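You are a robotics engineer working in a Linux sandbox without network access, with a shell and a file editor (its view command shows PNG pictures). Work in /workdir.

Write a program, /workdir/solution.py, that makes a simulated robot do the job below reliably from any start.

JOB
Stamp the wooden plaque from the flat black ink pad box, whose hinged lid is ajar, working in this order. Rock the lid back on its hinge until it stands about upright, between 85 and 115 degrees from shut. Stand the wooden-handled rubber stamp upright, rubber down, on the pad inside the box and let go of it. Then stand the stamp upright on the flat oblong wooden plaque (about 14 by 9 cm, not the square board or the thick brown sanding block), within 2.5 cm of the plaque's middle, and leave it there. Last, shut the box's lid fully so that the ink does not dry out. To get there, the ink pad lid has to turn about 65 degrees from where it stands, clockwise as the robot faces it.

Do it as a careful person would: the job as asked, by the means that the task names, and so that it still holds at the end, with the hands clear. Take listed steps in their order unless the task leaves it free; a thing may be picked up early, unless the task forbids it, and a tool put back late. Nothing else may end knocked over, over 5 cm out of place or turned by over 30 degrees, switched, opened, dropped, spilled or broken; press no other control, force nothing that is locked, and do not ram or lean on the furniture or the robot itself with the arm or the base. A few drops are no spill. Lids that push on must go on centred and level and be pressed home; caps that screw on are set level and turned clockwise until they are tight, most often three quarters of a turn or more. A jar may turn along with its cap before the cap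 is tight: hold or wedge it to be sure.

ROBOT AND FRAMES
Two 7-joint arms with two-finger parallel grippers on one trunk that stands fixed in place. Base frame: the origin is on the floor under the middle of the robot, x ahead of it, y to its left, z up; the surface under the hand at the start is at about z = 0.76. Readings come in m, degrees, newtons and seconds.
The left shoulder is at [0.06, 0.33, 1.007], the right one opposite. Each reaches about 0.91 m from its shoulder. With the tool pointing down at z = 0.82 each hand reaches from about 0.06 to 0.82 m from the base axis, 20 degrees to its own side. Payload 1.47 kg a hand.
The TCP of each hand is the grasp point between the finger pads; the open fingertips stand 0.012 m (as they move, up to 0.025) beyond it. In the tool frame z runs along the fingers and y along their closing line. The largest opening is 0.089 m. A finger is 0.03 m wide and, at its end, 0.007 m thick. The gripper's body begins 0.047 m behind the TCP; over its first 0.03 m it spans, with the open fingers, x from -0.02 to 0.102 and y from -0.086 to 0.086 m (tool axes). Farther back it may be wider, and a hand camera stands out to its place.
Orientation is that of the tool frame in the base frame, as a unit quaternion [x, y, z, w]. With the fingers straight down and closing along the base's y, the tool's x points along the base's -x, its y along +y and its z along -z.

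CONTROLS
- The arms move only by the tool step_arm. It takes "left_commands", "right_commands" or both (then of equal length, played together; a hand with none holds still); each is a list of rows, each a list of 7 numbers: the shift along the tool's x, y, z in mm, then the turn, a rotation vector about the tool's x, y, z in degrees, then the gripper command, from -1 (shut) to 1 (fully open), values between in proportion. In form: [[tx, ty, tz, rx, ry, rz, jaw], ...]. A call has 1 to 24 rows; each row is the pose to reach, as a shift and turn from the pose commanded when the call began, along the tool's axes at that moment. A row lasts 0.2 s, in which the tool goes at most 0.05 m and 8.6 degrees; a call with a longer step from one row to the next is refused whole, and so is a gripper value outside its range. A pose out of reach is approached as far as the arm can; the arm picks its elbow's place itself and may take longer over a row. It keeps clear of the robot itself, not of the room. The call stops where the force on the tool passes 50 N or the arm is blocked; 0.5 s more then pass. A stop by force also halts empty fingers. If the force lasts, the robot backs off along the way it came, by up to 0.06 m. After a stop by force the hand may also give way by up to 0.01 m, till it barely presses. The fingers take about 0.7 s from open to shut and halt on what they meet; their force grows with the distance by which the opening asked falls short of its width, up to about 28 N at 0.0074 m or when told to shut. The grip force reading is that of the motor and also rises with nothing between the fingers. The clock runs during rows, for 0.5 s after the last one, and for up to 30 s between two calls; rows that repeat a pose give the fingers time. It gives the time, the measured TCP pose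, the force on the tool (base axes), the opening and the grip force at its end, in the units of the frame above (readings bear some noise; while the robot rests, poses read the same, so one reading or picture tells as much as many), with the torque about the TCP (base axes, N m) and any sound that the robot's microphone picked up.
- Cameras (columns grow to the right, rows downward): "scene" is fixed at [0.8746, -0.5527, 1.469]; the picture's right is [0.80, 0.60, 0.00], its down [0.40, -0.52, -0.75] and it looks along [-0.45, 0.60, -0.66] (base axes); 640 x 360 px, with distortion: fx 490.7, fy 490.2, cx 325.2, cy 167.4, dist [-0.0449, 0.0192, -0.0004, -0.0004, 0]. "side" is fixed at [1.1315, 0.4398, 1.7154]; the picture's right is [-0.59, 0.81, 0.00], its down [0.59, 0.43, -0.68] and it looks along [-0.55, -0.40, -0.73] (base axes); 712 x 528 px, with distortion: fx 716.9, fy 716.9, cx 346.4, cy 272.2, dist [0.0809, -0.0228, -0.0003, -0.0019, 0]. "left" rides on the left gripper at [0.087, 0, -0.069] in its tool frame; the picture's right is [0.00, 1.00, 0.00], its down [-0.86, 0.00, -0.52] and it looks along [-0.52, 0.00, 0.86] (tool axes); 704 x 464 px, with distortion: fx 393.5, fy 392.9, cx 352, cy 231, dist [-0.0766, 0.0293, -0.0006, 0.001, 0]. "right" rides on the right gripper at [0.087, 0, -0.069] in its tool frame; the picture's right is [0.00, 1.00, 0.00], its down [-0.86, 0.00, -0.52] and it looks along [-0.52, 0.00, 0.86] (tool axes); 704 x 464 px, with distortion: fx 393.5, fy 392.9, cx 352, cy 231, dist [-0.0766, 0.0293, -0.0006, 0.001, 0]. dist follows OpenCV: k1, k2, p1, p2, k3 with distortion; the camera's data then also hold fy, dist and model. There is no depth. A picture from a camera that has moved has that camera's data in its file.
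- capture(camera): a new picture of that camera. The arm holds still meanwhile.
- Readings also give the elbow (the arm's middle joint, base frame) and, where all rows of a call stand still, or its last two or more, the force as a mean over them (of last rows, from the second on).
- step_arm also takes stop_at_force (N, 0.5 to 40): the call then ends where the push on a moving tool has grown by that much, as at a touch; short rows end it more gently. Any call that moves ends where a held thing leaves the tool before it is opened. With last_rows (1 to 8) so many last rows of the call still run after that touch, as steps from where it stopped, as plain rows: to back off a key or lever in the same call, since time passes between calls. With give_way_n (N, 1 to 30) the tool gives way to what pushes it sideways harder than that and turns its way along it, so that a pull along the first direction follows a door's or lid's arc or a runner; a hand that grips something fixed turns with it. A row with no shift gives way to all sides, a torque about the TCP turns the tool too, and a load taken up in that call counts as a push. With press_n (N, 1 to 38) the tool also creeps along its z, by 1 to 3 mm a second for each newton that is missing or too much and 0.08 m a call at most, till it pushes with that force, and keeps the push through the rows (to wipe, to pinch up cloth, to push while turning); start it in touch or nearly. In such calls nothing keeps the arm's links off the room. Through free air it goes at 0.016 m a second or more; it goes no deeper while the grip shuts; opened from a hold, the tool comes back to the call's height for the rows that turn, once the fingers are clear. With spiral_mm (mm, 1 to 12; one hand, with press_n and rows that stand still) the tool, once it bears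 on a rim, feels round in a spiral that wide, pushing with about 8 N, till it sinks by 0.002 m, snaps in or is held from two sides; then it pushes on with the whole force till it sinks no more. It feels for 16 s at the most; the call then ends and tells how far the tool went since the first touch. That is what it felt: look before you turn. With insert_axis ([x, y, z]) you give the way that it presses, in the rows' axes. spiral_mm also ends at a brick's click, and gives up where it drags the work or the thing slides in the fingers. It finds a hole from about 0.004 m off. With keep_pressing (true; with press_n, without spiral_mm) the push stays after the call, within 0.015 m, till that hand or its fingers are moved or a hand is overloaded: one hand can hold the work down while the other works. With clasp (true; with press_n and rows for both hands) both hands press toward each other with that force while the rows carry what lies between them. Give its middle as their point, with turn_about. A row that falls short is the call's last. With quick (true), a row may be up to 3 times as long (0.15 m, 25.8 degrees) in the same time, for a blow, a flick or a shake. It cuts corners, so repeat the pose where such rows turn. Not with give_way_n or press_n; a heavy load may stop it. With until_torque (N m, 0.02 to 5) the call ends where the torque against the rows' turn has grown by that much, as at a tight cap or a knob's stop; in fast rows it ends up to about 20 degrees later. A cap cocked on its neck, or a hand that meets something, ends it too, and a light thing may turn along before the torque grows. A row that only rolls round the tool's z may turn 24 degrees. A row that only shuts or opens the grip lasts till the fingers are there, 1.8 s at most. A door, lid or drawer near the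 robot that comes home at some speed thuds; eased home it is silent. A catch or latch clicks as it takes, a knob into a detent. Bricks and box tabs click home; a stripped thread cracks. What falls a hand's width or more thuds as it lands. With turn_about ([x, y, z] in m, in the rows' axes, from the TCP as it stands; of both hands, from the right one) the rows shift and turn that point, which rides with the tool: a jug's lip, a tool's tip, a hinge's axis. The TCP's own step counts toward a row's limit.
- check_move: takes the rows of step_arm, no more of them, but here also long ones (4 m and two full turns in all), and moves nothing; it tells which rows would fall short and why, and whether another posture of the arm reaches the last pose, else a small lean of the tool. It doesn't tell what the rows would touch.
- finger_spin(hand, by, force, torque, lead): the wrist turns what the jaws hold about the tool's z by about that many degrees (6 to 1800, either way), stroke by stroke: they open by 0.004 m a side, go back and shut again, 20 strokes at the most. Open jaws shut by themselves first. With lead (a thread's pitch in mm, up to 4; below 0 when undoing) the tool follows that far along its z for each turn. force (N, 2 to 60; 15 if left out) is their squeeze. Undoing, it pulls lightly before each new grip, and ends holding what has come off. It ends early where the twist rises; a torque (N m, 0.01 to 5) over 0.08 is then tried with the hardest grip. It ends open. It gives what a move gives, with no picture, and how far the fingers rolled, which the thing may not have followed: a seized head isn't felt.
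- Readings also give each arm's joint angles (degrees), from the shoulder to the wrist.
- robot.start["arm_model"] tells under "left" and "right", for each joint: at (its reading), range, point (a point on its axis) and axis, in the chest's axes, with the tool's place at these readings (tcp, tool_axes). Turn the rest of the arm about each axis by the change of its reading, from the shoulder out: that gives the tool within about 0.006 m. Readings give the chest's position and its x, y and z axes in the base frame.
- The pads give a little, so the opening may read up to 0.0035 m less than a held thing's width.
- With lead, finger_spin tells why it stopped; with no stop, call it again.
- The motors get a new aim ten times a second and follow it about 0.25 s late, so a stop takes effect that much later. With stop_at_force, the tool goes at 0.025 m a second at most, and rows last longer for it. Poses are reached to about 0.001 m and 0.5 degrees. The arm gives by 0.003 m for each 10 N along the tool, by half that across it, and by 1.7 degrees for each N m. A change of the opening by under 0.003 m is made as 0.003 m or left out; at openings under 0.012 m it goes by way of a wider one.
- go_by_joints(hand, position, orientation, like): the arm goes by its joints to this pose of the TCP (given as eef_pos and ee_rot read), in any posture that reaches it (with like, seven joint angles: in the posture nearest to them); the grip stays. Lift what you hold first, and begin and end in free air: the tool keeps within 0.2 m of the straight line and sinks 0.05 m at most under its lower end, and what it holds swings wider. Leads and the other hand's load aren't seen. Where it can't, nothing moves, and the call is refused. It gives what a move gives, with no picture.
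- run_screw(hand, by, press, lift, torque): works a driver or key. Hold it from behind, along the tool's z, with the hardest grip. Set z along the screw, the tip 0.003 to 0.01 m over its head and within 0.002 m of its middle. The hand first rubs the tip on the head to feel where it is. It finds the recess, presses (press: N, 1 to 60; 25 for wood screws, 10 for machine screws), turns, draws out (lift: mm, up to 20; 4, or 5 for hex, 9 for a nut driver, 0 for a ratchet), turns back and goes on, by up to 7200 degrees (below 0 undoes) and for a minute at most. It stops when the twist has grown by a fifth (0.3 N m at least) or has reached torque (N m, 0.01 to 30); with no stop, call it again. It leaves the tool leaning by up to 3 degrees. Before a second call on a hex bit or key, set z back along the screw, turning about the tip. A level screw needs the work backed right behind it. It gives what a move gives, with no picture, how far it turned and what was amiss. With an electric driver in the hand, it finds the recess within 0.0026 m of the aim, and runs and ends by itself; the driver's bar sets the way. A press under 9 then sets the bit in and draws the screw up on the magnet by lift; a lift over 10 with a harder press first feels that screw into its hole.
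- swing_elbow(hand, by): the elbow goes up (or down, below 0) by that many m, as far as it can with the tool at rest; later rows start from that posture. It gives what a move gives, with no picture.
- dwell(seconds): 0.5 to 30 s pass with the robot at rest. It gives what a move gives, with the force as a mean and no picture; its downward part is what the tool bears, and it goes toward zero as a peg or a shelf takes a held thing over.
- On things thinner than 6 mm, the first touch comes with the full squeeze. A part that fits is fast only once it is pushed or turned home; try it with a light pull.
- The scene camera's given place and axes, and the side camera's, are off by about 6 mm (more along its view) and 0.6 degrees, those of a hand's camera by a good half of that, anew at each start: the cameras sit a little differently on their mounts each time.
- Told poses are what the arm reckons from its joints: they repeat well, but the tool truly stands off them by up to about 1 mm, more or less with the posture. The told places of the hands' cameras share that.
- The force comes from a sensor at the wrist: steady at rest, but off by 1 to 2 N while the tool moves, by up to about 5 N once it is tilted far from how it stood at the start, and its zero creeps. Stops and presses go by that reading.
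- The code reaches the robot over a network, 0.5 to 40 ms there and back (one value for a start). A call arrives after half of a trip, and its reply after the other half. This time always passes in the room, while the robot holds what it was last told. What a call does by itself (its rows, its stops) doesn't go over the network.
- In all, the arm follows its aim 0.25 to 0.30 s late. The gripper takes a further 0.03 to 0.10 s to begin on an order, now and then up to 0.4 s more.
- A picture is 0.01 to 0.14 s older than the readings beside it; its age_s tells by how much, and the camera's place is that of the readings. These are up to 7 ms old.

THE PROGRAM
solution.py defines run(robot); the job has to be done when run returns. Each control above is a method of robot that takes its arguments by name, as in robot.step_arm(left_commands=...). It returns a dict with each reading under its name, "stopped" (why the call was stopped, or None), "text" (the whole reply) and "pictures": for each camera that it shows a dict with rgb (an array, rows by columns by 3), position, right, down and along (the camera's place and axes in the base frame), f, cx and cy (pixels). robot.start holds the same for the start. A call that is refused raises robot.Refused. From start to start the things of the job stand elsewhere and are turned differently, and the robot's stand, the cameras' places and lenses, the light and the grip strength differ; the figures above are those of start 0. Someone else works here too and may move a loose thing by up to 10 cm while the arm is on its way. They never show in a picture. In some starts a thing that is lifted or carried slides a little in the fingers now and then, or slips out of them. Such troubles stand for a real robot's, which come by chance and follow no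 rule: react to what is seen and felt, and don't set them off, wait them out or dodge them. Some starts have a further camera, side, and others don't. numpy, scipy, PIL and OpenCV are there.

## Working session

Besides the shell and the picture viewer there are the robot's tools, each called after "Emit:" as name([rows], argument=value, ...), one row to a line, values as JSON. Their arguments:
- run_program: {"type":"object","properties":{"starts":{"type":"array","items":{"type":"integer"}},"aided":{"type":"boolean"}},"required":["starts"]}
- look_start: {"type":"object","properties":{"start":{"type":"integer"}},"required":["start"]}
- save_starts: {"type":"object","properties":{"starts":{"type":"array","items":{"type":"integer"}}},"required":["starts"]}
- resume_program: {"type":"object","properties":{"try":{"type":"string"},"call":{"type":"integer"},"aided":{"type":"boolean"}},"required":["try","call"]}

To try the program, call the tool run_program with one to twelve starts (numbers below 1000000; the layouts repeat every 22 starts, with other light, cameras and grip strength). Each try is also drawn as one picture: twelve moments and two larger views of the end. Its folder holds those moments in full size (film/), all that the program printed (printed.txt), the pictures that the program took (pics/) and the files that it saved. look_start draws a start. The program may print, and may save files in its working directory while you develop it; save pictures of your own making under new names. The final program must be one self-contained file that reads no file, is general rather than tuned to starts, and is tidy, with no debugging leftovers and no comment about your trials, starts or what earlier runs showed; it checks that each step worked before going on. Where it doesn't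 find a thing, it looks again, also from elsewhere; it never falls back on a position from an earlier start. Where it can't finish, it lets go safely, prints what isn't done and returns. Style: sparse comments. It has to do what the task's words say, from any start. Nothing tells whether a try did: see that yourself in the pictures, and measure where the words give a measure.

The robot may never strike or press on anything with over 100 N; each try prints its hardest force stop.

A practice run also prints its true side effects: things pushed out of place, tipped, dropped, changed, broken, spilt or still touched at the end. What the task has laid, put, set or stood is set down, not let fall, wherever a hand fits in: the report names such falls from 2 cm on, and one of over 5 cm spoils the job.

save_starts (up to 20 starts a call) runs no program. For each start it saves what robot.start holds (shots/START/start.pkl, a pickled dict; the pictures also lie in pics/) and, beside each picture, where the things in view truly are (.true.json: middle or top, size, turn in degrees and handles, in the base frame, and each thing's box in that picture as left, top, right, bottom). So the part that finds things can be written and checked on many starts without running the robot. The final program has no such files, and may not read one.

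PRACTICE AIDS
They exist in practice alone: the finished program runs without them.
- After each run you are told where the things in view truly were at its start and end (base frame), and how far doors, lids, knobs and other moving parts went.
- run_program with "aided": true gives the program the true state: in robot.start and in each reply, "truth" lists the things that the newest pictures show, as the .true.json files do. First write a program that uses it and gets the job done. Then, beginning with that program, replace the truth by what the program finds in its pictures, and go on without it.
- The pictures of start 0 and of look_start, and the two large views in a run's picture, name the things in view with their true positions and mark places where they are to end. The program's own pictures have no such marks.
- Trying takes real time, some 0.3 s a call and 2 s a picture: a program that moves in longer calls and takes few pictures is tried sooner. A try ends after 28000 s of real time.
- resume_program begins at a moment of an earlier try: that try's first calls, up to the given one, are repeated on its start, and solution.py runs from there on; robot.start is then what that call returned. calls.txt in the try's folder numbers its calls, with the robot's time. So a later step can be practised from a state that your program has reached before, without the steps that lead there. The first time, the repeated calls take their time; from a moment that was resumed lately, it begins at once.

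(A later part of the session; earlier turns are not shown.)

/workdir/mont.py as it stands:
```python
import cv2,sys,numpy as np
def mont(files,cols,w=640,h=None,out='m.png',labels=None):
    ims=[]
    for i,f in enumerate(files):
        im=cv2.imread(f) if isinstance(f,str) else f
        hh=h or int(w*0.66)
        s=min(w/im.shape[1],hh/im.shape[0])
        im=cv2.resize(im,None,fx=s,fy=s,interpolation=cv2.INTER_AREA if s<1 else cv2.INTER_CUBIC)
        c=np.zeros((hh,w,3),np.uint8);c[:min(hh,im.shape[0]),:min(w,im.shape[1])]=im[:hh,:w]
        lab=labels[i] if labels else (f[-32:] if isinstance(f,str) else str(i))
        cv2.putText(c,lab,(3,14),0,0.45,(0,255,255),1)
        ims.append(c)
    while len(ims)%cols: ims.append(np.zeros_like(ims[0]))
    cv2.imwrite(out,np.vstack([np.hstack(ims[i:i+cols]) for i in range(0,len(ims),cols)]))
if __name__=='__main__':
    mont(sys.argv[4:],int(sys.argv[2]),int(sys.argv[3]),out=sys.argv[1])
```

Emit:
run_program(starts=[1012,1013,1014,1015,1016,1017,1018,1019,1020,1021,1022,1023], aided=false)

```text
start 1012: the program ran to its end; ended at 267 s after 133 calls; force stops 0; side effects: none; picture: runs/024_start1012/film.png
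truly, at the start (base frame, m): ink pad lid middle [0.453, -0.165, 0.797], turned to 34.8 degrees (shut 0.0, open 180.0); rubber stamp middle [0.605, 0.152, 0.794], turned -90.0 degrees; ink pad middle [0.456, -0.157, 0.767], turned 161.0 degrees; wooden plaque top [0.75, 0.02, 0.774], turned 0.0 degrees; paint brush middle [0.5, -0.45, 0.767], turned 0.0 degrees; square base board middle [0.5, -0.55, 0.766], turned 0.0 degrees; index card middle [0.735, -0.406, 0.76], turned 0.0 degrees; spring clamp middle [0.732, -0.504, 0.773], turned 21.0 degrees; stir stick middle [0.738, -0.328, 0.761], turned 14.0 degrees; small wooden block middle [0.7, 0.14, 0.765], turned -12.0 degrees; small wooden block middle [0.705, 0.245, 0.765], turned 80.0 degrees; small wooden block middle [0.738, 0.175, 0.765], turned 8.0 degrees; pencil middle [0.75, -0.63, 0.764], turned 12.0 degrees; wooden plaque middle [0.75, 0.02, 0.767], turned 0.0 degrees; wooden finial middle [0.79, 0.24, 0.785], turned 0.0 degrees; small wooden block middle [0.795, 0.135, 0.765], turned 30.0 degrees
truly, at the end (base frame, m): ink pad lid middle [0.455, -0.156, 0.777], turned to -0.0 degrees (shut 0.0, open 180.0); rubber stamp middle [0.749, 0.02, 0.808], turned -150.0 degrees; ink pad middle [0.454, -0.157, 0.767], turned 161.0 degrees; wooden plaque top [0.75, 0.02, 0.774], turned 0.0 degrees; square base board middle [0.5, -0.55, 0.766], turned 0.0 degrees; paint brush middle [0.5, -0.45, 0.767], turned 0.0 degrees; spring clamp middle [0.732, -0.504, 0.773], turned 21.0 degrees; pencil middle [0.75, -0.63, 0.764], turned 12.0 degrees; index card middle [0.735, -0.406, 0.76], turned 0.0 degrees
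truly, parts that move: ink pad lid turns from 0 (shut) to 180 (open) degrees: 34.8 at the start, -0 to 100.4 on the way, -0 at the end; battery candle button slides from 0 (shut) to 3 (open) mm: -0 at the start, -0 to -0 on the way, -0 at the end

start 1013: the program ran to its end; ended at 419 s after 205 calls; force stops 0; side effects: none; picture: runs/024_start1013/film.png
truly, at the start (base frame, m): ink pad lid middle [0.453, -0.328, 0.797], turned to 34.8 degrees (shut 0.0, open 180.0); rubber stamp middle [0.55, 0.177, 0.794], turned -90.0 degrees; ink pad middle [0.455, -0.32, 0.767], turned 168.0 degrees; wooden plaque top [0.75, 0.02, 0.774], turned 0.0 degrees; paint brush middle [0.5, -0.45, 0.767], turned 0.0 degrees; square base board middle [0.5, -0.55, 0.766], turned 0.0 degrees; small wooden block middle [0.7, 0.14, 0.765], turned -12.0 degrees; spring clamp middle [0.732, -0.504, 0.773], turned 21.0 degrees; wooden plaque middle [0.75, 0.02, 0.767], turned 0.0 degrees; index card middle [0.735, -0.406, 0.76], turned 0.0 degrees; stir stick middle [0.738, -0.328, 0.761], turned 14.0 degrees; small wooden block middle [0.738, 0.175, 0.765], turned 8.0 degrees; small wooden block middle [0.705, 0.245, 0.765], turned 80.0 degrees; small wooden block middle [0.795, 0.135, 0.765], turned 30.0 degrees; pencil middle [0.75, -0.63, 0.764], turned 12.0 degrees; wooden finial middle [0.79, 0.24, 0.785], turned 0.0 degrees
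truly, at the end (base frame, m): ink pad lid middle [0.528, -0.337, 0.777], turned to -0.0 degrees (shut 0.0, open 180.0); rubber stamp middle [0.75, 0.021, 0.808], turned -30.0 degrees; ink pad middle [0.528, -0.338, 0.767], turned 167.0 degrees; wooden plaque top [0.75, 0.02, 0.774], turned 0.0 degrees; square base board middle [0.5, -0.55, 0.766], turned 0.0 degrees; adhesive tube cap middle [0.437, 0.647, 0.779], turned -9.0 degrees; wooden slat middle [0.55, 0.619, 0.773], turned 101.0 degrees; paint brush middle [0.5, -0.45, 0.767], turned 0.0 degrees; craft adhesive tube middle [0.446, 0.709, 0.771], turned -9.0 degrees; candle holder middle [0.699, 0.573, 0.822], turned 0.0 degrees; round glass plate middle [0.701, 0.57, 0.762], turned 0.0 degrees; spring clamp middle [0.732, -0.504, 0.773], turned 21.0 degrees; pencil middle [0.75, -0.63, 0.764], turned 12.0 degrees; index card middle [0.735, -0.406, 0.76], turned 0.0 degrees; wooden slat middle [0.735, 0.715, 0.773], turned -5.0 degrees; wooden slat middle [0.721, 0.737, 0.773], turned -5.0 degrees
truly, parts that move: ink pad lid turns from 0 (shut) to 180 (open) degrees: 34.8 at the start, -0 to 98.3 on the way, -0 at the end; battery candle button slides from 0 (shut) to 3 (open) mm: -0 at the start, -0 to -0 on the way, -0 at the end

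start 1014: the program ran to its end; ended at 489 s after 265 calls; force stops 0; side effects: none; picture: runs/024_start1014/film.png
truly, at the start (base frame, m): ink pad lid middle [0.665, -0.317, 0.797], turned to 34.8 degrees (shut 0.0, open 180.0); rubber stamp middle [0.493, 0.058, 0.794], turned -90.0 degrees; ink pad middle [0.669, -0.324, 0.767], turned 33.0 degrees; wooden plaque top [0.7, -0.08, 0.774], turned 0.0 degrees; paint brush middle [0.45, -0.55, 0.767], turned 0.0 degrees; small wooden block middle [0.65, 0.04, 0.765], turned -12.0 degrees; small wooden block middle [0.655, 0.145, 0.765], turned 80.0 degrees; small wooden block middle [0.688, 0.075, 0.765], turned 8.0 degrees; square base board middle [0.45, -0.65, 0.766], turned 0.0 degrees; stir stick middle [0.688, -0.428, 0.761], turned 14.0 degrees; wooden plaque middle [0.7, -0.08, 0.767], turned 0.0 degrees; index card middle [0.685, -0.506, 0.76], turned 0.0 degrees; wooden finial middle [0.74, 0.14, 0.785], turned 0.0 degrees; small wooden block middle [0.745, 0.035, 0.765], turned 30.0 degrees; spring clamp middle [0.682, -0.604, 0.773], turned 21.0 degrees; battery candle button middle [0.826, 0.0, 0.778], slid to -0.0 (shut 0.0, open 0.003)
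truly, at the end (base frame, m): ink pad lid middle [0.668, -0.324, 0.777], turned to -0.0 degrees (shut 0.0, open 180.0); rubber stamp middle [0.7, -0.08, 0.808], turned -135.0 degrees; ink pad middle [0.668, -0.323, 0.767], turned 33.0 degrees; wooden plaque top [0.7, -0.08, 0.774], turned 0.0 degrees; adhesive tube cap middle [0.387, 0.547, 0.779], turned -9.0 degrees; paint brush middle [0.45, -0.55, 0.767], turned 0.0 degrees; wooden slat middle [0.5, 0.519, 0.773], turned 101.0 degrees; craft adhesive tube middle [0.396, 0.609, 0.771], turned -9.0 degrees; square base board middle [0.45, -0.65, 0.766], turned 0.0 degrees; candle holder middle [0.649, 0.473, 0.822], turned 0.0 degrees; round glass plate middle [0.651, 0.47, 0.762], turned 0.0 degrees; spring clamp middle [0.682, -0.604, 0.773], turned 21.0 degrees; wooden slat middle [0.671, 0.637, 0.773], turned -5.0 degrees; wooden slat middle [0.685, 0.615, 0.773], turned -5.0 degrees; index card middle [0.685, -0.506, 0.76], turned 0.0 degrees; stir stick middle [0.688, -0.428, 0.761], turned 14.0 degrees
truly, parts that move: ink pad lid turns from 0 (shut) to 180 (open) degrees: 34.8 at the start, -0 to 97.8 on the way, -0 at the end; battery candle button slides from 0 (shut) to 3 (open) mm: -0 at the start, -0 to -0 on the way, -0 at the end

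start 1015: the program ran to its end; ended at 254 s after 133 calls; force stops 0; side effects: none; picture: runs/024_start1015/film.png
truly, at the start (base frame, m): ink pad lid middle [0.428, -0.21, 0.797], turned to 34.8 degrees (shut 0.0, open 180.0); rubber stamp middle [0.445, 0.204, 0.794], turned -90.0 degrees; ink pad middle [0.43, -0.202, 0.767], turned 171.0 degrees; wooden plaque top [0.65, 0.07, 0.774], turned 0.0 degrees; paint brush middle [0.4, -0.4, 0.767], turned 0.0 degrees; square base board middle [0.4, -0.5, 0.766], turned 0.0 degrees; index card middle [0.635, -0.356, 0.76], turned 0.0 degrees; stir stick middle [0.638, -0.278, 0.761], turned 14.0 degrees; spring clamp middle [0.632, -0.454, 0.773], turned 21.0 degrees; wooden plaque middle [0.65, 0.07, 0.767], turned 0.0 degrees; small wooden block middle [0.6, 0.19, 0.765], turned -12.0 degrees; small wooden block middle [0.638, 0.225, 0.765], turned 8.0 degrees; small wooden block middle [0.695, 0.185, 0.765], turned 30.0 degrees; small wooden block middle [0.605, 0.295, 0.765], turned 80.0 degrees; pencil middle [0.65, -0.58, 0.764], turned 12.0 degrees; wooden finial middle [0.69, 0.29, 0.785], turned 0.0 degrees
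truly, at the end (base frame, m): ink pad lid middle [0.43, -0.202, 0.777], turned to -0.0 degrees (shut 0.0, open 180.0); rubber stamp middle [0.649, 0.071, 0.808], turned 0.0 degrees; ink pad middle [0.429, -0.203, 0.767], turned 170.0 degrees; wooden plaque top [0.65, 0.07, 0.774], turned 0.0 degrees; square base board middle [0.4, -0.5, 0.766], turned 0.0 degrees; candle holder middle [0.599, 0.623, 0.822], turned 0.0 degrees; wooden slat middle [0.45, 0.669, 0.773], turned 101.0 degrees; paint brush middle [0.4, -0.4, 0.767], turned 0.0 degrees; adhesive tube cap middle [0.337, 0.697, 0.779], turned -9.0 degrees; round glass plate middle [0.601, 0.62, 0.762], turned 0.0 degrees; spring clamp middle [0.632, -0.454, 0.773], turned 21.0 degrees; pencil middle [0.65, -0.58, 0.764], turned 12.0 degrees; craft adhesive tube middle [0.346, 0.759, 0.771], turned -9.0 degrees; index card middle [0.635, -0.356, 0.76], turned 0.0 degrees; wooden slat middle [0.635, 0.765, 0.773], turned -5.0 degrees; wooden slat middle [0.741, 0.545, 0.773], turned 96.0 degrees
truly, parts that move: ink pad lid turns from 0 (shut) to 180 (open) degrees: 34.8 at the start, -0 to 98.4 on the way, -0 at the end; battery candle button slides from 0 (shut) to 3 (open) mm: -0 at the start, -0 to -0 on the way, -0 at the end

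start 1016: the program ran to its end; ended at 306 s after 146 calls; force stops 0; side effects: none; picture: runs/024_start1016/film.png
truly, at the start (base frame, m): ink pad lid middle [0.775, -0.158, 0.797], turned to 34.8 degrees (shut 0.0, open 180.0); rubber stamp middle [0.625, 0.194, 0.794], turned -90.0 degrees; ink pad middle [0.779, -0.151, 0.767], turned 147.0 degrees; wooden plaque top [0.8, 0.02, 0.774], turned 0.0 degrees; small wooden block middle [0.75, 0.14, 0.765], turned -12.0 degrees; small wooden block middle [0.755, 0.245, 0.765], turned 80.0 degrees; paint brush middle [0.55, -0.45, 0.767], turned 0.0 degrees; small wooden block middle [0.788, 0.175, 0.765], turned 8.0 degrees; wooden finial middle [0.84, 0.24, 0.785], turned 0.0 degrees; wooden plaque middle [0.8, 0.02, 0.767], turned 0.0 degrees; square base board middle [0.55, -0.55, 0.766], turned 0.0 degrees; small wooden block middle [0.845, 0.135, 0.765], turned 30.0 degrees
truly, at the end (base frame, m): ink pad lid middle [0.778, -0.153, 0.777], turned to -0.0 degrees (shut 0.0, open 180.0); rubber stamp middle [0.799, 0.021, 0.808], turned -60.0 degrees; ink pad middle [0.777, -0.155, 0.767], turned 148.0 degrees; wooden plaque top [0.8, 0.02, 0.774], turned 0.0 degrees; adhesive tube cap middle [0.487, 0.647, 0.779], turned -9.0 degrees; square base board middle [0.55, -0.55, 0.766], turned 0.0 degrees; paint brush middle [0.55, -0.45, 0.767], turned 0.0 degrees; craft adhesive tube middle [0.496, 0.709, 0.771], turned -9.0 degrees; wooden slat middle [0.6, 0.619, 0.773], turned 101.0 degrees; spring clamp middle [0.782, -0.504, 0.773], turned 21.0 degrees; pencil middle [0.8, -0.63, 0.764], turned 12.0 degrees
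truly, parts that move: ink pad lid turns from 0 (shut) to 180 (open) degrees: 34.8 at the start, -0 to 95.4 on the way, -0 at the end; battery candle button slides from 0 (shut) to 3 (open) mm: -0 at the start, -0 to -0 on the way, -0 at the end

start 1017: the program ran to its end; ended at 267 s after 127 calls; force stops 0; side effects: none; picture: runs/024_start1017/film.png
truly, at the start (base frame, m): ink pad lid middle [0.635, -0.007, 0.797], turned to 34.8 degrees (shut 0.0, open 180.0); rubber stamp middle [0.645, 0.174, 0.794], turned -90.0 degrees; ink pad middle [0.627, -0.008, 0.767], turned -86.0 degrees; wooden plaque top [0.8, -0.03, 0.774], turned 0.0 degrees; small wooden block middle [0.755, 0.195, 0.765], turned 80.0 degrees; small wooden block middle [0.75, 0.09, 0.765], turned -12.0 degrees; small wooden block middle [0.788, 0.125, 0.765], turned 8.0 degrees; adhesive tube cap middle [0.487, 0.597, 0.779], turned -9.0 degrees; wooden slat middle [0.6, 0.569, 0.773], turned 101.0 degrees; wooden finial middle [0.84, 0.19, 0.785], turned 0.0 degrees
truly, at the end (base frame, m): ink pad lid middle [0.627, -0.007, 0.777], turned to -0.0 degrees (shut 0.0, open 180.0); rubber stamp middle [0.8, -0.03, 0.808], turned -60.0 degrees; ink pad middle [0.628, -0.007, 0.767], turned -86.0 degrees; wooden plaque top [0.8, -0.03, 0.774], turned 0.0 degrees; adhesive tube cap middle [0.487, 0.597, 0.779], turned -9.0 degrees; craft adhesive tube middle [0.496, 0.659, 0.771], turned -9.0 degrees; square base board middle [0.55, -0.6, 0.766], turned 0.0 degrees; paint brush middle [0.55, -0.5, 0.767], turned 0.0 degrees; wooden slat middle [0.6, 0.569, 0.773], turned 101.0 degrees; candle holder middle [0.749, 0.523, 0.822], turned 0.0 degrees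; round glass plate middle [0.751, 0.52, 0.762], turned 0.0 degrees; spring clamp middle [0.782, -0.554, 0.773], turned 21.0 degrees; wooden slat middle [0.771, 0.687, 0.773], turned -5.0 degrees; wooden slat middle [0.785, 0.665, 0.773], turned -5.0 degrees; index card middle [0.785, -0.456, 0.76], turned 0.0 degrees
truly, parts that move: ink pad lid turns from 0 (shut) to 180 (open) degrees: 34.8 at the start, -0 to 98 on the way, -0 at the end; battery candle button slides from 0 (shut) to 3 (open) mm: -0 at the start, -0 to -0 on the way, -0 at the end

start 1018: the program ran to its end; ended at 681 s after 354 calls; force stops 0; side effects: none; picture: runs/024_start1018/film.png
truly, at the start (base frame, m): ink pad lid middle [0.563, -0.398, 0.797], turned to 34.8 degrees (shut 0.0, open 180.0); rubber stamp middle [0.629, 0.152, 0.794], turned -90.0 degrees; ink pad middle [0.559, -0.391, 0.767], turned -150.0 degrees; wooden plaque top [0.75, -0.03, 0.774], turned 0.0 degrees; paint brush middle [0.5, -0.5, 0.767], turned 0.0 degrees; square base board middle [0.5, -0.6, 0.766], turned 0.0 degrees; small wooden block middle [0.7, 0.09, 0.765], turned -12.0 degrees; wooden plaque middle [0.75, -0.03, 0.767], turned 0.0 degrees; small wooden block middle [0.738, 0.125, 0.765], turned 8.0 degrees; small wooden block middle [0.705, 0.195, 0.765], turned 80.0 degrees; small wooden block middle [0.795, 0.085, 0.765], turned 30.0 degrees; spring clamp middle [0.732, -0.554, 0.773], turned 21.0 degrees; wooden finial middle [0.79, 0.19, 0.785], turned 0.0 degrees
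truly, at the end (base frame, m): ink pad lid middle [0.558, -0.391, 0.777], turned to -0.0 degrees (shut 0.0, open 180.0); rubber stamp middle [0.75, -0.03, 0.808], turned -30.0 degrees; ink pad middle [0.559, -0.392, 0.767], turned -150.0 degrees; wooden plaque top [0.75, -0.03, 0.774], turned 0.0 degrees; adhesive tube cap middle [0.437, 0.597, 0.779], turned -9.0 degrees; square base board middle [0.5, -0.6, 0.766], turned 0.0 degrees; paint brush middle [0.5, -0.5, 0.767], turned 0.0 degrees; wooden slat middle [0.55, 0.569, 0.773], turned 101.0 degrees; craft adhesive tube middle [0.446, 0.659, 0.771], turned -9.0 degrees; candle holder middle [0.699, 0.523, 0.822], turned 0.0 degrees; round glass plate middle [0.701, 0.52, 0.762], turned 0.0 degrees; spring clamp middle [0.732, -0.554, 0.773], turned 21.0 degrees; wooden slat middle [0.721, 0.687, 0.773], turned -5.0 degrees; wooden slat middle [0.735, 0.665, 0.773], turned -5.0 degrees; index card middle [0.735, -0.456, 0.76], turned 0.0 degrees; pencil middle [0.75, -0.68, 0.764], turned 12.0 degrees
truly, parts that move: ink pad lid turns from 0 (shut) to 180 (open) degrees: 34.8 at the start, -0 to 98.5 on the way, -0 at the end; battery candle button slides from 0 (shut) to 3 (open) mm: -0 at the start, -0 to -0 on the way, -0 at the end

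start 1019: the program ran to its end; ended at 247 s after 127 calls; force stops 0; side effects: none; picture: runs/024_start1019/film.png
truly, at the start (base frame, m): ink pad lid middle [0.756, -0.279, 0.797], turned to 34.8 degrees (shut 0.0, open 180.0); rubber stamp middle [0.648, 0.157, 0.794], turned -90.0 degrees; ink pad middle [0.752, -0.286, 0.767], turned -23.0 degrees; wooden plaque top [0.75, -0.03, 0.774], turned 0.0 degrees; small wooden block middle [0.7, 0.09, 0.765], turned -12.0 degrees; paint brush middle [0.5, -0.5, 0.767], turned 0.0 degrees; small wooden block middle [0.705, 0.195, 0.765], turned 80.0 degrees; small wooden block middle [0.738, 0.125, 0.765], turned 8.0 degrees; wooden plaque middle [0.75, -0.03, 0.767], turned 0.0 degrees; wooden finial middle [0.79, 0.19, 0.785], turned 0.0 degrees; small wooden block middle [0.795, 0.085, 0.765], turned 30.0 degrees; square base board middle [0.5, -0.6, 0.766], turned 0.0 degrees
truly, at the end (base frame, m): ink pad lid middle [0.753, -0.286, 0.777], turned to -0.0 degrees (shut 0.0, open 180.0); rubber stamp middle [0.75, -0.029, 0.808], turned -30.0 degrees; ink pad middle [0.753, -0.285, 0.767], turned -23.0 degrees; wooden plaque top [0.75, -0.03, 0.774], turned 0.0 degrees; adhesive tube cap middle [0.437, 0.597, 0.779], turned -9.0 degrees; square base board middle [0.5, -0.6, 0.766], turned 0.0 degrees; paint brush middle [0.5, -0.5, 0.767], turned 0.0 degrees; wooden slat middle [0.55, 0.569, 0.773], turned 101.0 degrees; craft adhesive tube middle [0.446, 0.659, 0.771], turned -9.0 degrees; candle holder middle [0.699, 0.523, 0.822], turned 0.0 degrees; round glass plate middle [0.701, 0.52, 0.762], turned 0.0 degrees; spring clamp middle [0.732, -0.554, 0.773], turned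 21.0 degrees; wooden slat middle [0.721, 0.687, 0.773], turned -5.0 degrees; wooden slat middle [0.735, 0.665, 0.773], turned -5.0 degrees; index card middle [0.735, -0.456, 0.76], turned 0.0 degrees; stir stick middle [0.738, -0.378, 0.761], turned 14.0 degrees
truly, parts that move: ink pad lid turns from 0 (shut) to 180 (open) degrees: 34.8 at the start, -0 to 99.9 on the way, -0 at the end; battery candle button slides from 0 (shut) to 3 (open) mm: -0 at the start, -0 to -0 on the way, -0 at the end

start 1020: the program ran to its end; ended at 260 s after 133 calls; force stops 0; side effects: none; picture: runs/024_start1020/film.png
truly, at the start (base frame, m): ink pad lid middle [0.449, -0.04, 0.797], turned to 34.8 degrees (shut 0.0, open 180.0); rubber stamp middle [0.439, 0.091, 0.794], turned -90.0 degrees; ink pad middle [0.449, -0.032, 0.767], turned -178.0 degrees; wooden plaque top [0.7, -0.08, 0.774], turned 0.0 degrees; small wooden block middle [0.655, 0.145, 0.765], turned 80.0 degrees; small wooden block middle [0.65, 0.04, 0.765], turned -12.0 degrees; wooden plaque middle [0.7, -0.08, 0.767], turned 0.0 degrees; small wooden block middle [0.688, 0.075, 0.765], turned 8.0 degrees; stir stick middle [0.688, -0.428, 0.761], turned 14.0 degrees; wooden finial middle [0.74, 0.14, 0.785], turned 0.0 degrees; paint brush middle [0.45, -0.55, 0.767], turned 0.0 degrees; small wooden block middle [0.745, 0.035, 0.765], turned 30.0 degrees; lid middle [0.845, -0.27, 0.832], turned -90.0 degrees; index card middle [0.685, -0.506, 0.76], turned 0.0 degrees; chalk paint jar middle [0.845, -0.27, 0.798], turned -90.0 degrees
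truly, at the end (base frame, m): ink pad lid middle [0.449, -0.031, 0.777], turned to -0.0 degrees (shut 0.0, open 180.0); rubber stamp middle [0.7, -0.079, 0.808], turned 180.0 degrees; ink pad middle [0.449, -0.033, 0.767], turned -178.0 degrees; wooden plaque top [0.7, -0.08, 0.774], turned 0.0 degrees; adhesive tube cap middle [0.387, 0.547, 0.779], turned -9.0 degrees; paint brush middle [0.45, -0.55, 0.767], turned 0.0 degrees; wooden slat middle [0.5, 0.519, 0.773], turned 101.0 degrees; craft adhesive tube middle [0.396, 0.609, 0.771], turned -9.0 degrees; square base board middle [0.45, -0.65, 0.766], turned 0.0 degrees; round glass plate middle [0.651, 0.47, 0.762], turned 0.0 degrees; spring clamp middle [0.682, -0.604, 0.773], turned 21.0 degrees; index card middle [0.685, -0.506, 0.76], turned 0.0 degrees; stir stick middle [0.688, -0.428, 0.761], turned 14.0 degrees; pencil middle [0.7, -0.73, 0.764], turned 12.0 degrees
truly, parts that move: ink pad lid turns from 0 (shut) to 180 (open) degrees: 34.8 at the start, -0 to 100.1 on the way, -0 at the end; battery candle button slides from 0 (shut) to 3 (open) mm: -0 at the start, -0 to -0 on the way, -0 at the end

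start 1021: the program ran to its end; ended at 293 s after 144 calls; force stops 0; side effects: none; picture: runs/024_start1021/film.png
truly, at the start (base frame, m): ink pad lid middle [0.591, -0.102, 0.797], turned to 34.8 degrees (shut 0.0, open 180.0); rubber stamp middle [0.541, 0.187, 0.794], turned -90.0 degrees; ink pad middle [0.586, -0.108, 0.767], turned -37.0 degrees; wooden plaque top [0.75, 0.02, 0.774], turned 0.0 degrees; small wooden block middle [0.7, 0.14, 0.765], turned -12.0 degrees; small wooden block middle [0.705, 0.245, 0.765], turned 80.0 degrees; small wooden block middle [0.738, 0.175, 0.765], turned 8.0 degrees; wooden finial middle [0.79, 0.24, 0.785], turned 0.0 degrees; small wooden block middle [0.795, 0.135, 0.765], turned 30.0 degrees; wooden plaque middle [0.75, 0.02, 0.767], turned 0.0 degrees; battery candle button middle [0.876, 0.1, 0.778], slid to -0.0 (shut 0.0, open 0.003); battery candle middle [0.915, 0.1, 0.811], turned 0.0 degrees; spare glue stick middle [0.916, 0.204, 0.77], turned 94.0 degrees; spare glue stick middle [0.916, 0.218, 0.77], turned 94.0 degrees; spare glue stick middle [0.916, 0.231, 0.77], turned 94.0 degrees; glue stick tray middle [0.915, 0.225, 0.768], turned 4.0 degrees
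truly, at the end (base frame, m): ink pad lid middle [0.587, -0.109, 0.777], turned to -0.0 degrees (shut 0.0, open 180.0); rubber stamp middle [0.751, 0.02, 0.808], turned -45.0 degrees; ink pad middle [0.587, -0.108, 0.767], turned -38.0 degrees; wooden plaque top [0.75, 0.02, 0.774], turned 0.0 degrees; square base board middle [0.5, -0.55, 0.766], turned 0.0 degrees; adhesive tube cap middle [0.437, 0.647, 0.779], turned -9.0 degrees; wooden slat middle [0.55, 0.619, 0.773], turned 101.0 degrees; paint brush middle [0.5, -0.45, 0.767], turned 0.0 degrees; craft adhesive tube middle [0.446, 0.709, 0.771], turned -9.0 degrees; candle holder middle [0.699, 0.573, 0.822], turned 0.0 degrees; round glass plate middle [0.701, 0.57, 0.762], turned 0.0 degrees; spring clamp middle [0.732, -0.504, 0.773], turned 21.0 degrees; pencil middle [0.75, -0.63, 0.764], turned 12.0 degrees; index card middle [0.735, -0.406, 0.76], turned 0.0 degrees; wooden slat middle [0.735, 0.715, 0.773], turned -5.0 degrees; wooden slat middle [0.721, 0.737, 0.773], turned -5.0 degrees
truly, parts that move: ink pad lid turns from 0 (shut) to 180 (open) degrees: 34.8 at the start, -0 to 98.9 on the way, -0 at the end; battery candle button slides from 0 (shut) to 3 (open) mm: -0 at the start, -0 to -0 on the way, -0 at the end

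start 1022: the program ran to its end; ended at 411 s after 210 calls; force stops 0; side effects: none; picture: runs/024_start1022/film.png
truly, at the start (base frame, m): ink pad lid middle [0.53, -0.353, 0.797], turned to 34.8 degrees (shut 0.0, open 180.0); rubber stamp middle [0.588, 0.15, 0.794], turned -90.0 degrees; ink pad middle [0.53, -0.345, 0.767], turned -178.0 degrees; wooden plaque top [0.75, -0.03, 0.774], turned 0.0 degrees; paint brush middle [0.5, -0.5, 0.767], turned 0.0 degrees; square base board middle [0.5, -0.6, 0.766], turned 0.0 degrees; small wooden block middle [0.7, 0.09, 0.765], turned -12.0 degrees; wooden plaque middle [0.75, -0.03, 0.767], turned 0.0 degrees; small wooden block middle [0.738, 0.125, 0.765], turned 8.0 degrees; small wooden block middle [0.705, 0.195, 0.765], turned 80.0 degrees; small wooden block middle [0.795, 0.085, 0.765], turned 30.0 degrees; wooden finial middle [0.79, 0.19, 0.785], turned 0.0 degrees; index card middle [0.735, -0.456, 0.76], turned 0.0 degrees; spring clamp middle [0.732, -0.554, 0.773], turned 21.0 degrees; battery candle button middle [0.876, 0.05, 0.778], slid to -0.0 (shut 0.0, open 0.003); stir stick middle [0.738, -0.378, 0.761], turned 14.0 degrees
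truly, at the end (base frame, m): ink pad lid middle [0.53, -0.344, 0.777], turned to -0.0 degrees (shut 0.0, open 180.0); rubber stamp middle [0.748, -0.026, 0.808], turned 165.0 degrees; ink pad middle [0.53, -0.346, 0.767], turned -178.0 degrees; wooden plaque top [0.75, -0.03, 0.774], turned 0.0 degrees; adhesive tube cap middle [0.437, 0.597, 0.779], turned -9.0 degrees; square base board middle [0.5, -0.6, 0.766], turned 0.0 degrees; paint brush middle [0.5, -0.5, 0.767], turned 0.0 degrees; wooden slat middle [0.55, 0.569, 0.773], turned 101.0 degrees; craft adhesive tube middle [0.446, 0.659, 0.771], turned -9.0 degrees; candle holder middle [0.699, 0.523, 0.822], turned 0.0 degrees; round glass plate middle [0.701, 0.52, 0.762], turned 0.0 degrees; spring clamp middle [0.732, -0.554, 0.773], turned 21.0 degrees; wooden slat middle [0.721, 0.687, 0.773], turned -5.0 degrees; wooden slat middle [0.735, 0.665, 0.773], turned -5.0 degrees; index card middle [0.735, -0.456, 0.76], turned 0.0 degrees; pencil middle [0.75, -0.68, 0.764], turned 12.0 degrees
truly, parts that move: ink pad lid turns from 0 (shut) to 180 (open) degrees: 34.8 at the start, -0 to 102.2 on the way, -0 at the end; battery candle button slides from 0 (shut) to 3 (open) mm: -0 at the start, -0 to -0 on the way, -0 at the end

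start 1023: the program ran to its end; ended at 296 s after 137 calls; force stops 0; side effects: none; picture: runs/024_start1023/film.png
truly, at the start (base frame, m): ink pad lid middle [0.445, 0.094, 0.797], turned to 34.8 degrees (shut 0.0, open 180.0); rubber stamp middle [0.632, 0.174, 0.794], turned -90.0 degrees; ink pad middle [0.437, 0.097, 0.767], turned -110.0 degrees; wooden plaque top [0.75, 0.02, 0.774], turned 0.0 degrees; wooden plaque middle [0.75, 0.02, 0.767], turned 0.0 degrees; small wooden block middle [0.705, 0.245, 0.765], turned 80.0 degrees; small wooden block middle [0.7, 0.14, 0.765], turned -12.0 degrees; small wooden block middle [0.738, 0.175, 0.765], turned 8.0 degrees
truly, at the end (base frame, m): ink pad lid middle [0.436, 0.095, 0.777], turned to -0.0 degrees (shut 0.0, open 180.0); rubber stamp middle [0.749, 0.018, 0.808], turned -45.0 degrees; ink pad middle [0.437, 0.095, 0.767], turned -110.0 degrees; wooden plaque top [0.75, 0.02, 0.774], turned 0.0 degrees; adhesive tube cap middle [0.437, 0.647, 0.779], turned -9.0 degrees; square base board middle [0.5, -0.55, 0.766], turned 0.0 degrees; wooden slat middle [0.55, 0.619, 0.773], turned 101.0 degrees; paint brush middle [0.5, -0.45, 0.767], turned 0.0 degrees; craft adhesive tube middle [0.446, 0.709, 0.771], turned -9.0 degrees; candle holder middle [0.699, 0.573, 0.822], turned 0.0 degrees; round glass plate middle [0.701, 0.57, 0.762], turned 0.0 degrees; spring clamp middle [0.732, -0.504, 0.773], turned 21.0 degrees; index card middle [0.735, -0.406, 0.76], turned 0.0 degrees; wooden slat middle [0.735, 0.715, 0.773], turned -5.0 degrees; wooden slat middle [0.721, 0.737, 0.773], turned -5.0 degrees
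truly, parts that move: ink pad lid turns from 0 (shut) to 180 (open) degrees: 34.8 at the start, -0 to 99.1 on the way, -0 at the end; battery candle button slides from 0 (shut) to 3 (open) mm: -0 at the start, -0 to -0 on the way, -0 at the end
```

```bash
cd /workdir && cp solution.py final_candidate2.py && for d in runs/024_*; do echo "$d: $(cat $d/printed.txt | tr '\n' '|')"; done; cat padvis.py; cat seq.py; python padvis.py 024
```

```text
runs/024_start1012: 
runs/024_start1013: 
runs/024_start1014: 
runs/024_start1015: 
runs/024_start1016: 
runs/024_start1017: 
runs/024_start1018: 
runs/024_start1019: 
runs/024_start1020: 
runs/024_start1021: 
runs/024_start1022: 
runs/024_start1023: 
"""For each try: the hand's picture taken just after letting go on the pad (first hover picture after the stamp was carried over the box)."""
import sys,glob,cv2,os,json,numpy as np
from mont import mont
ims=[];lab=[]
for d in sorted(glob.glob(f'runs/{sys.argv[1]}_*')):
    F=sorted(glob.glob(d+'/pics/*.png'),key=lambda f:int(os.path.basename(f).split('_')[0]))
    name=[os.path.basename(f)[:-4] for f in F]; pick=None
    for i in range(4,len(F)-3):
        # a look by the fixed cameras alone marks the carry toward the pad
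        if name[i].endswith('scene') and int(name[i].split('_')[0])-int(name[i-1].split('_')[0])>1:
            k=i+2 if name[i+1].endswith('side') else i+1
            if int(name[k].split('_')[0])-int(name[k-1].split('_')[0])<=3 and int(name[k+1].split('_')[0])-int(name[k].split('_')[0])<=7: pick=k+1
    ims.append(cv2.imread(F[pick]) if pick else np.zeros((464,704,3),np.uint8)); lab.append(d[9:]+' '+(name[pick] if pick else '?'))
mont(ims,4,440,290,'m.png',lab)
import sys,glob,cv2,os
from mont import mont
run,a,b=sys.argv[1],int(sys.argv[2]),int(sys.argv[3])
F=[f for f in sorted(glob.glob(f'runs/{run}/pics/*.png'),key=lambda f:int(os.path.basename(f).split('_')[0])) if 'scene' not in f and 'side' not in f]
print(len(F)); F=F[a:b]
mont([cv2.imread(f) for f in F],6,320,211,'m.png',[os.path.basename(f)[:-4] for f in F])
```

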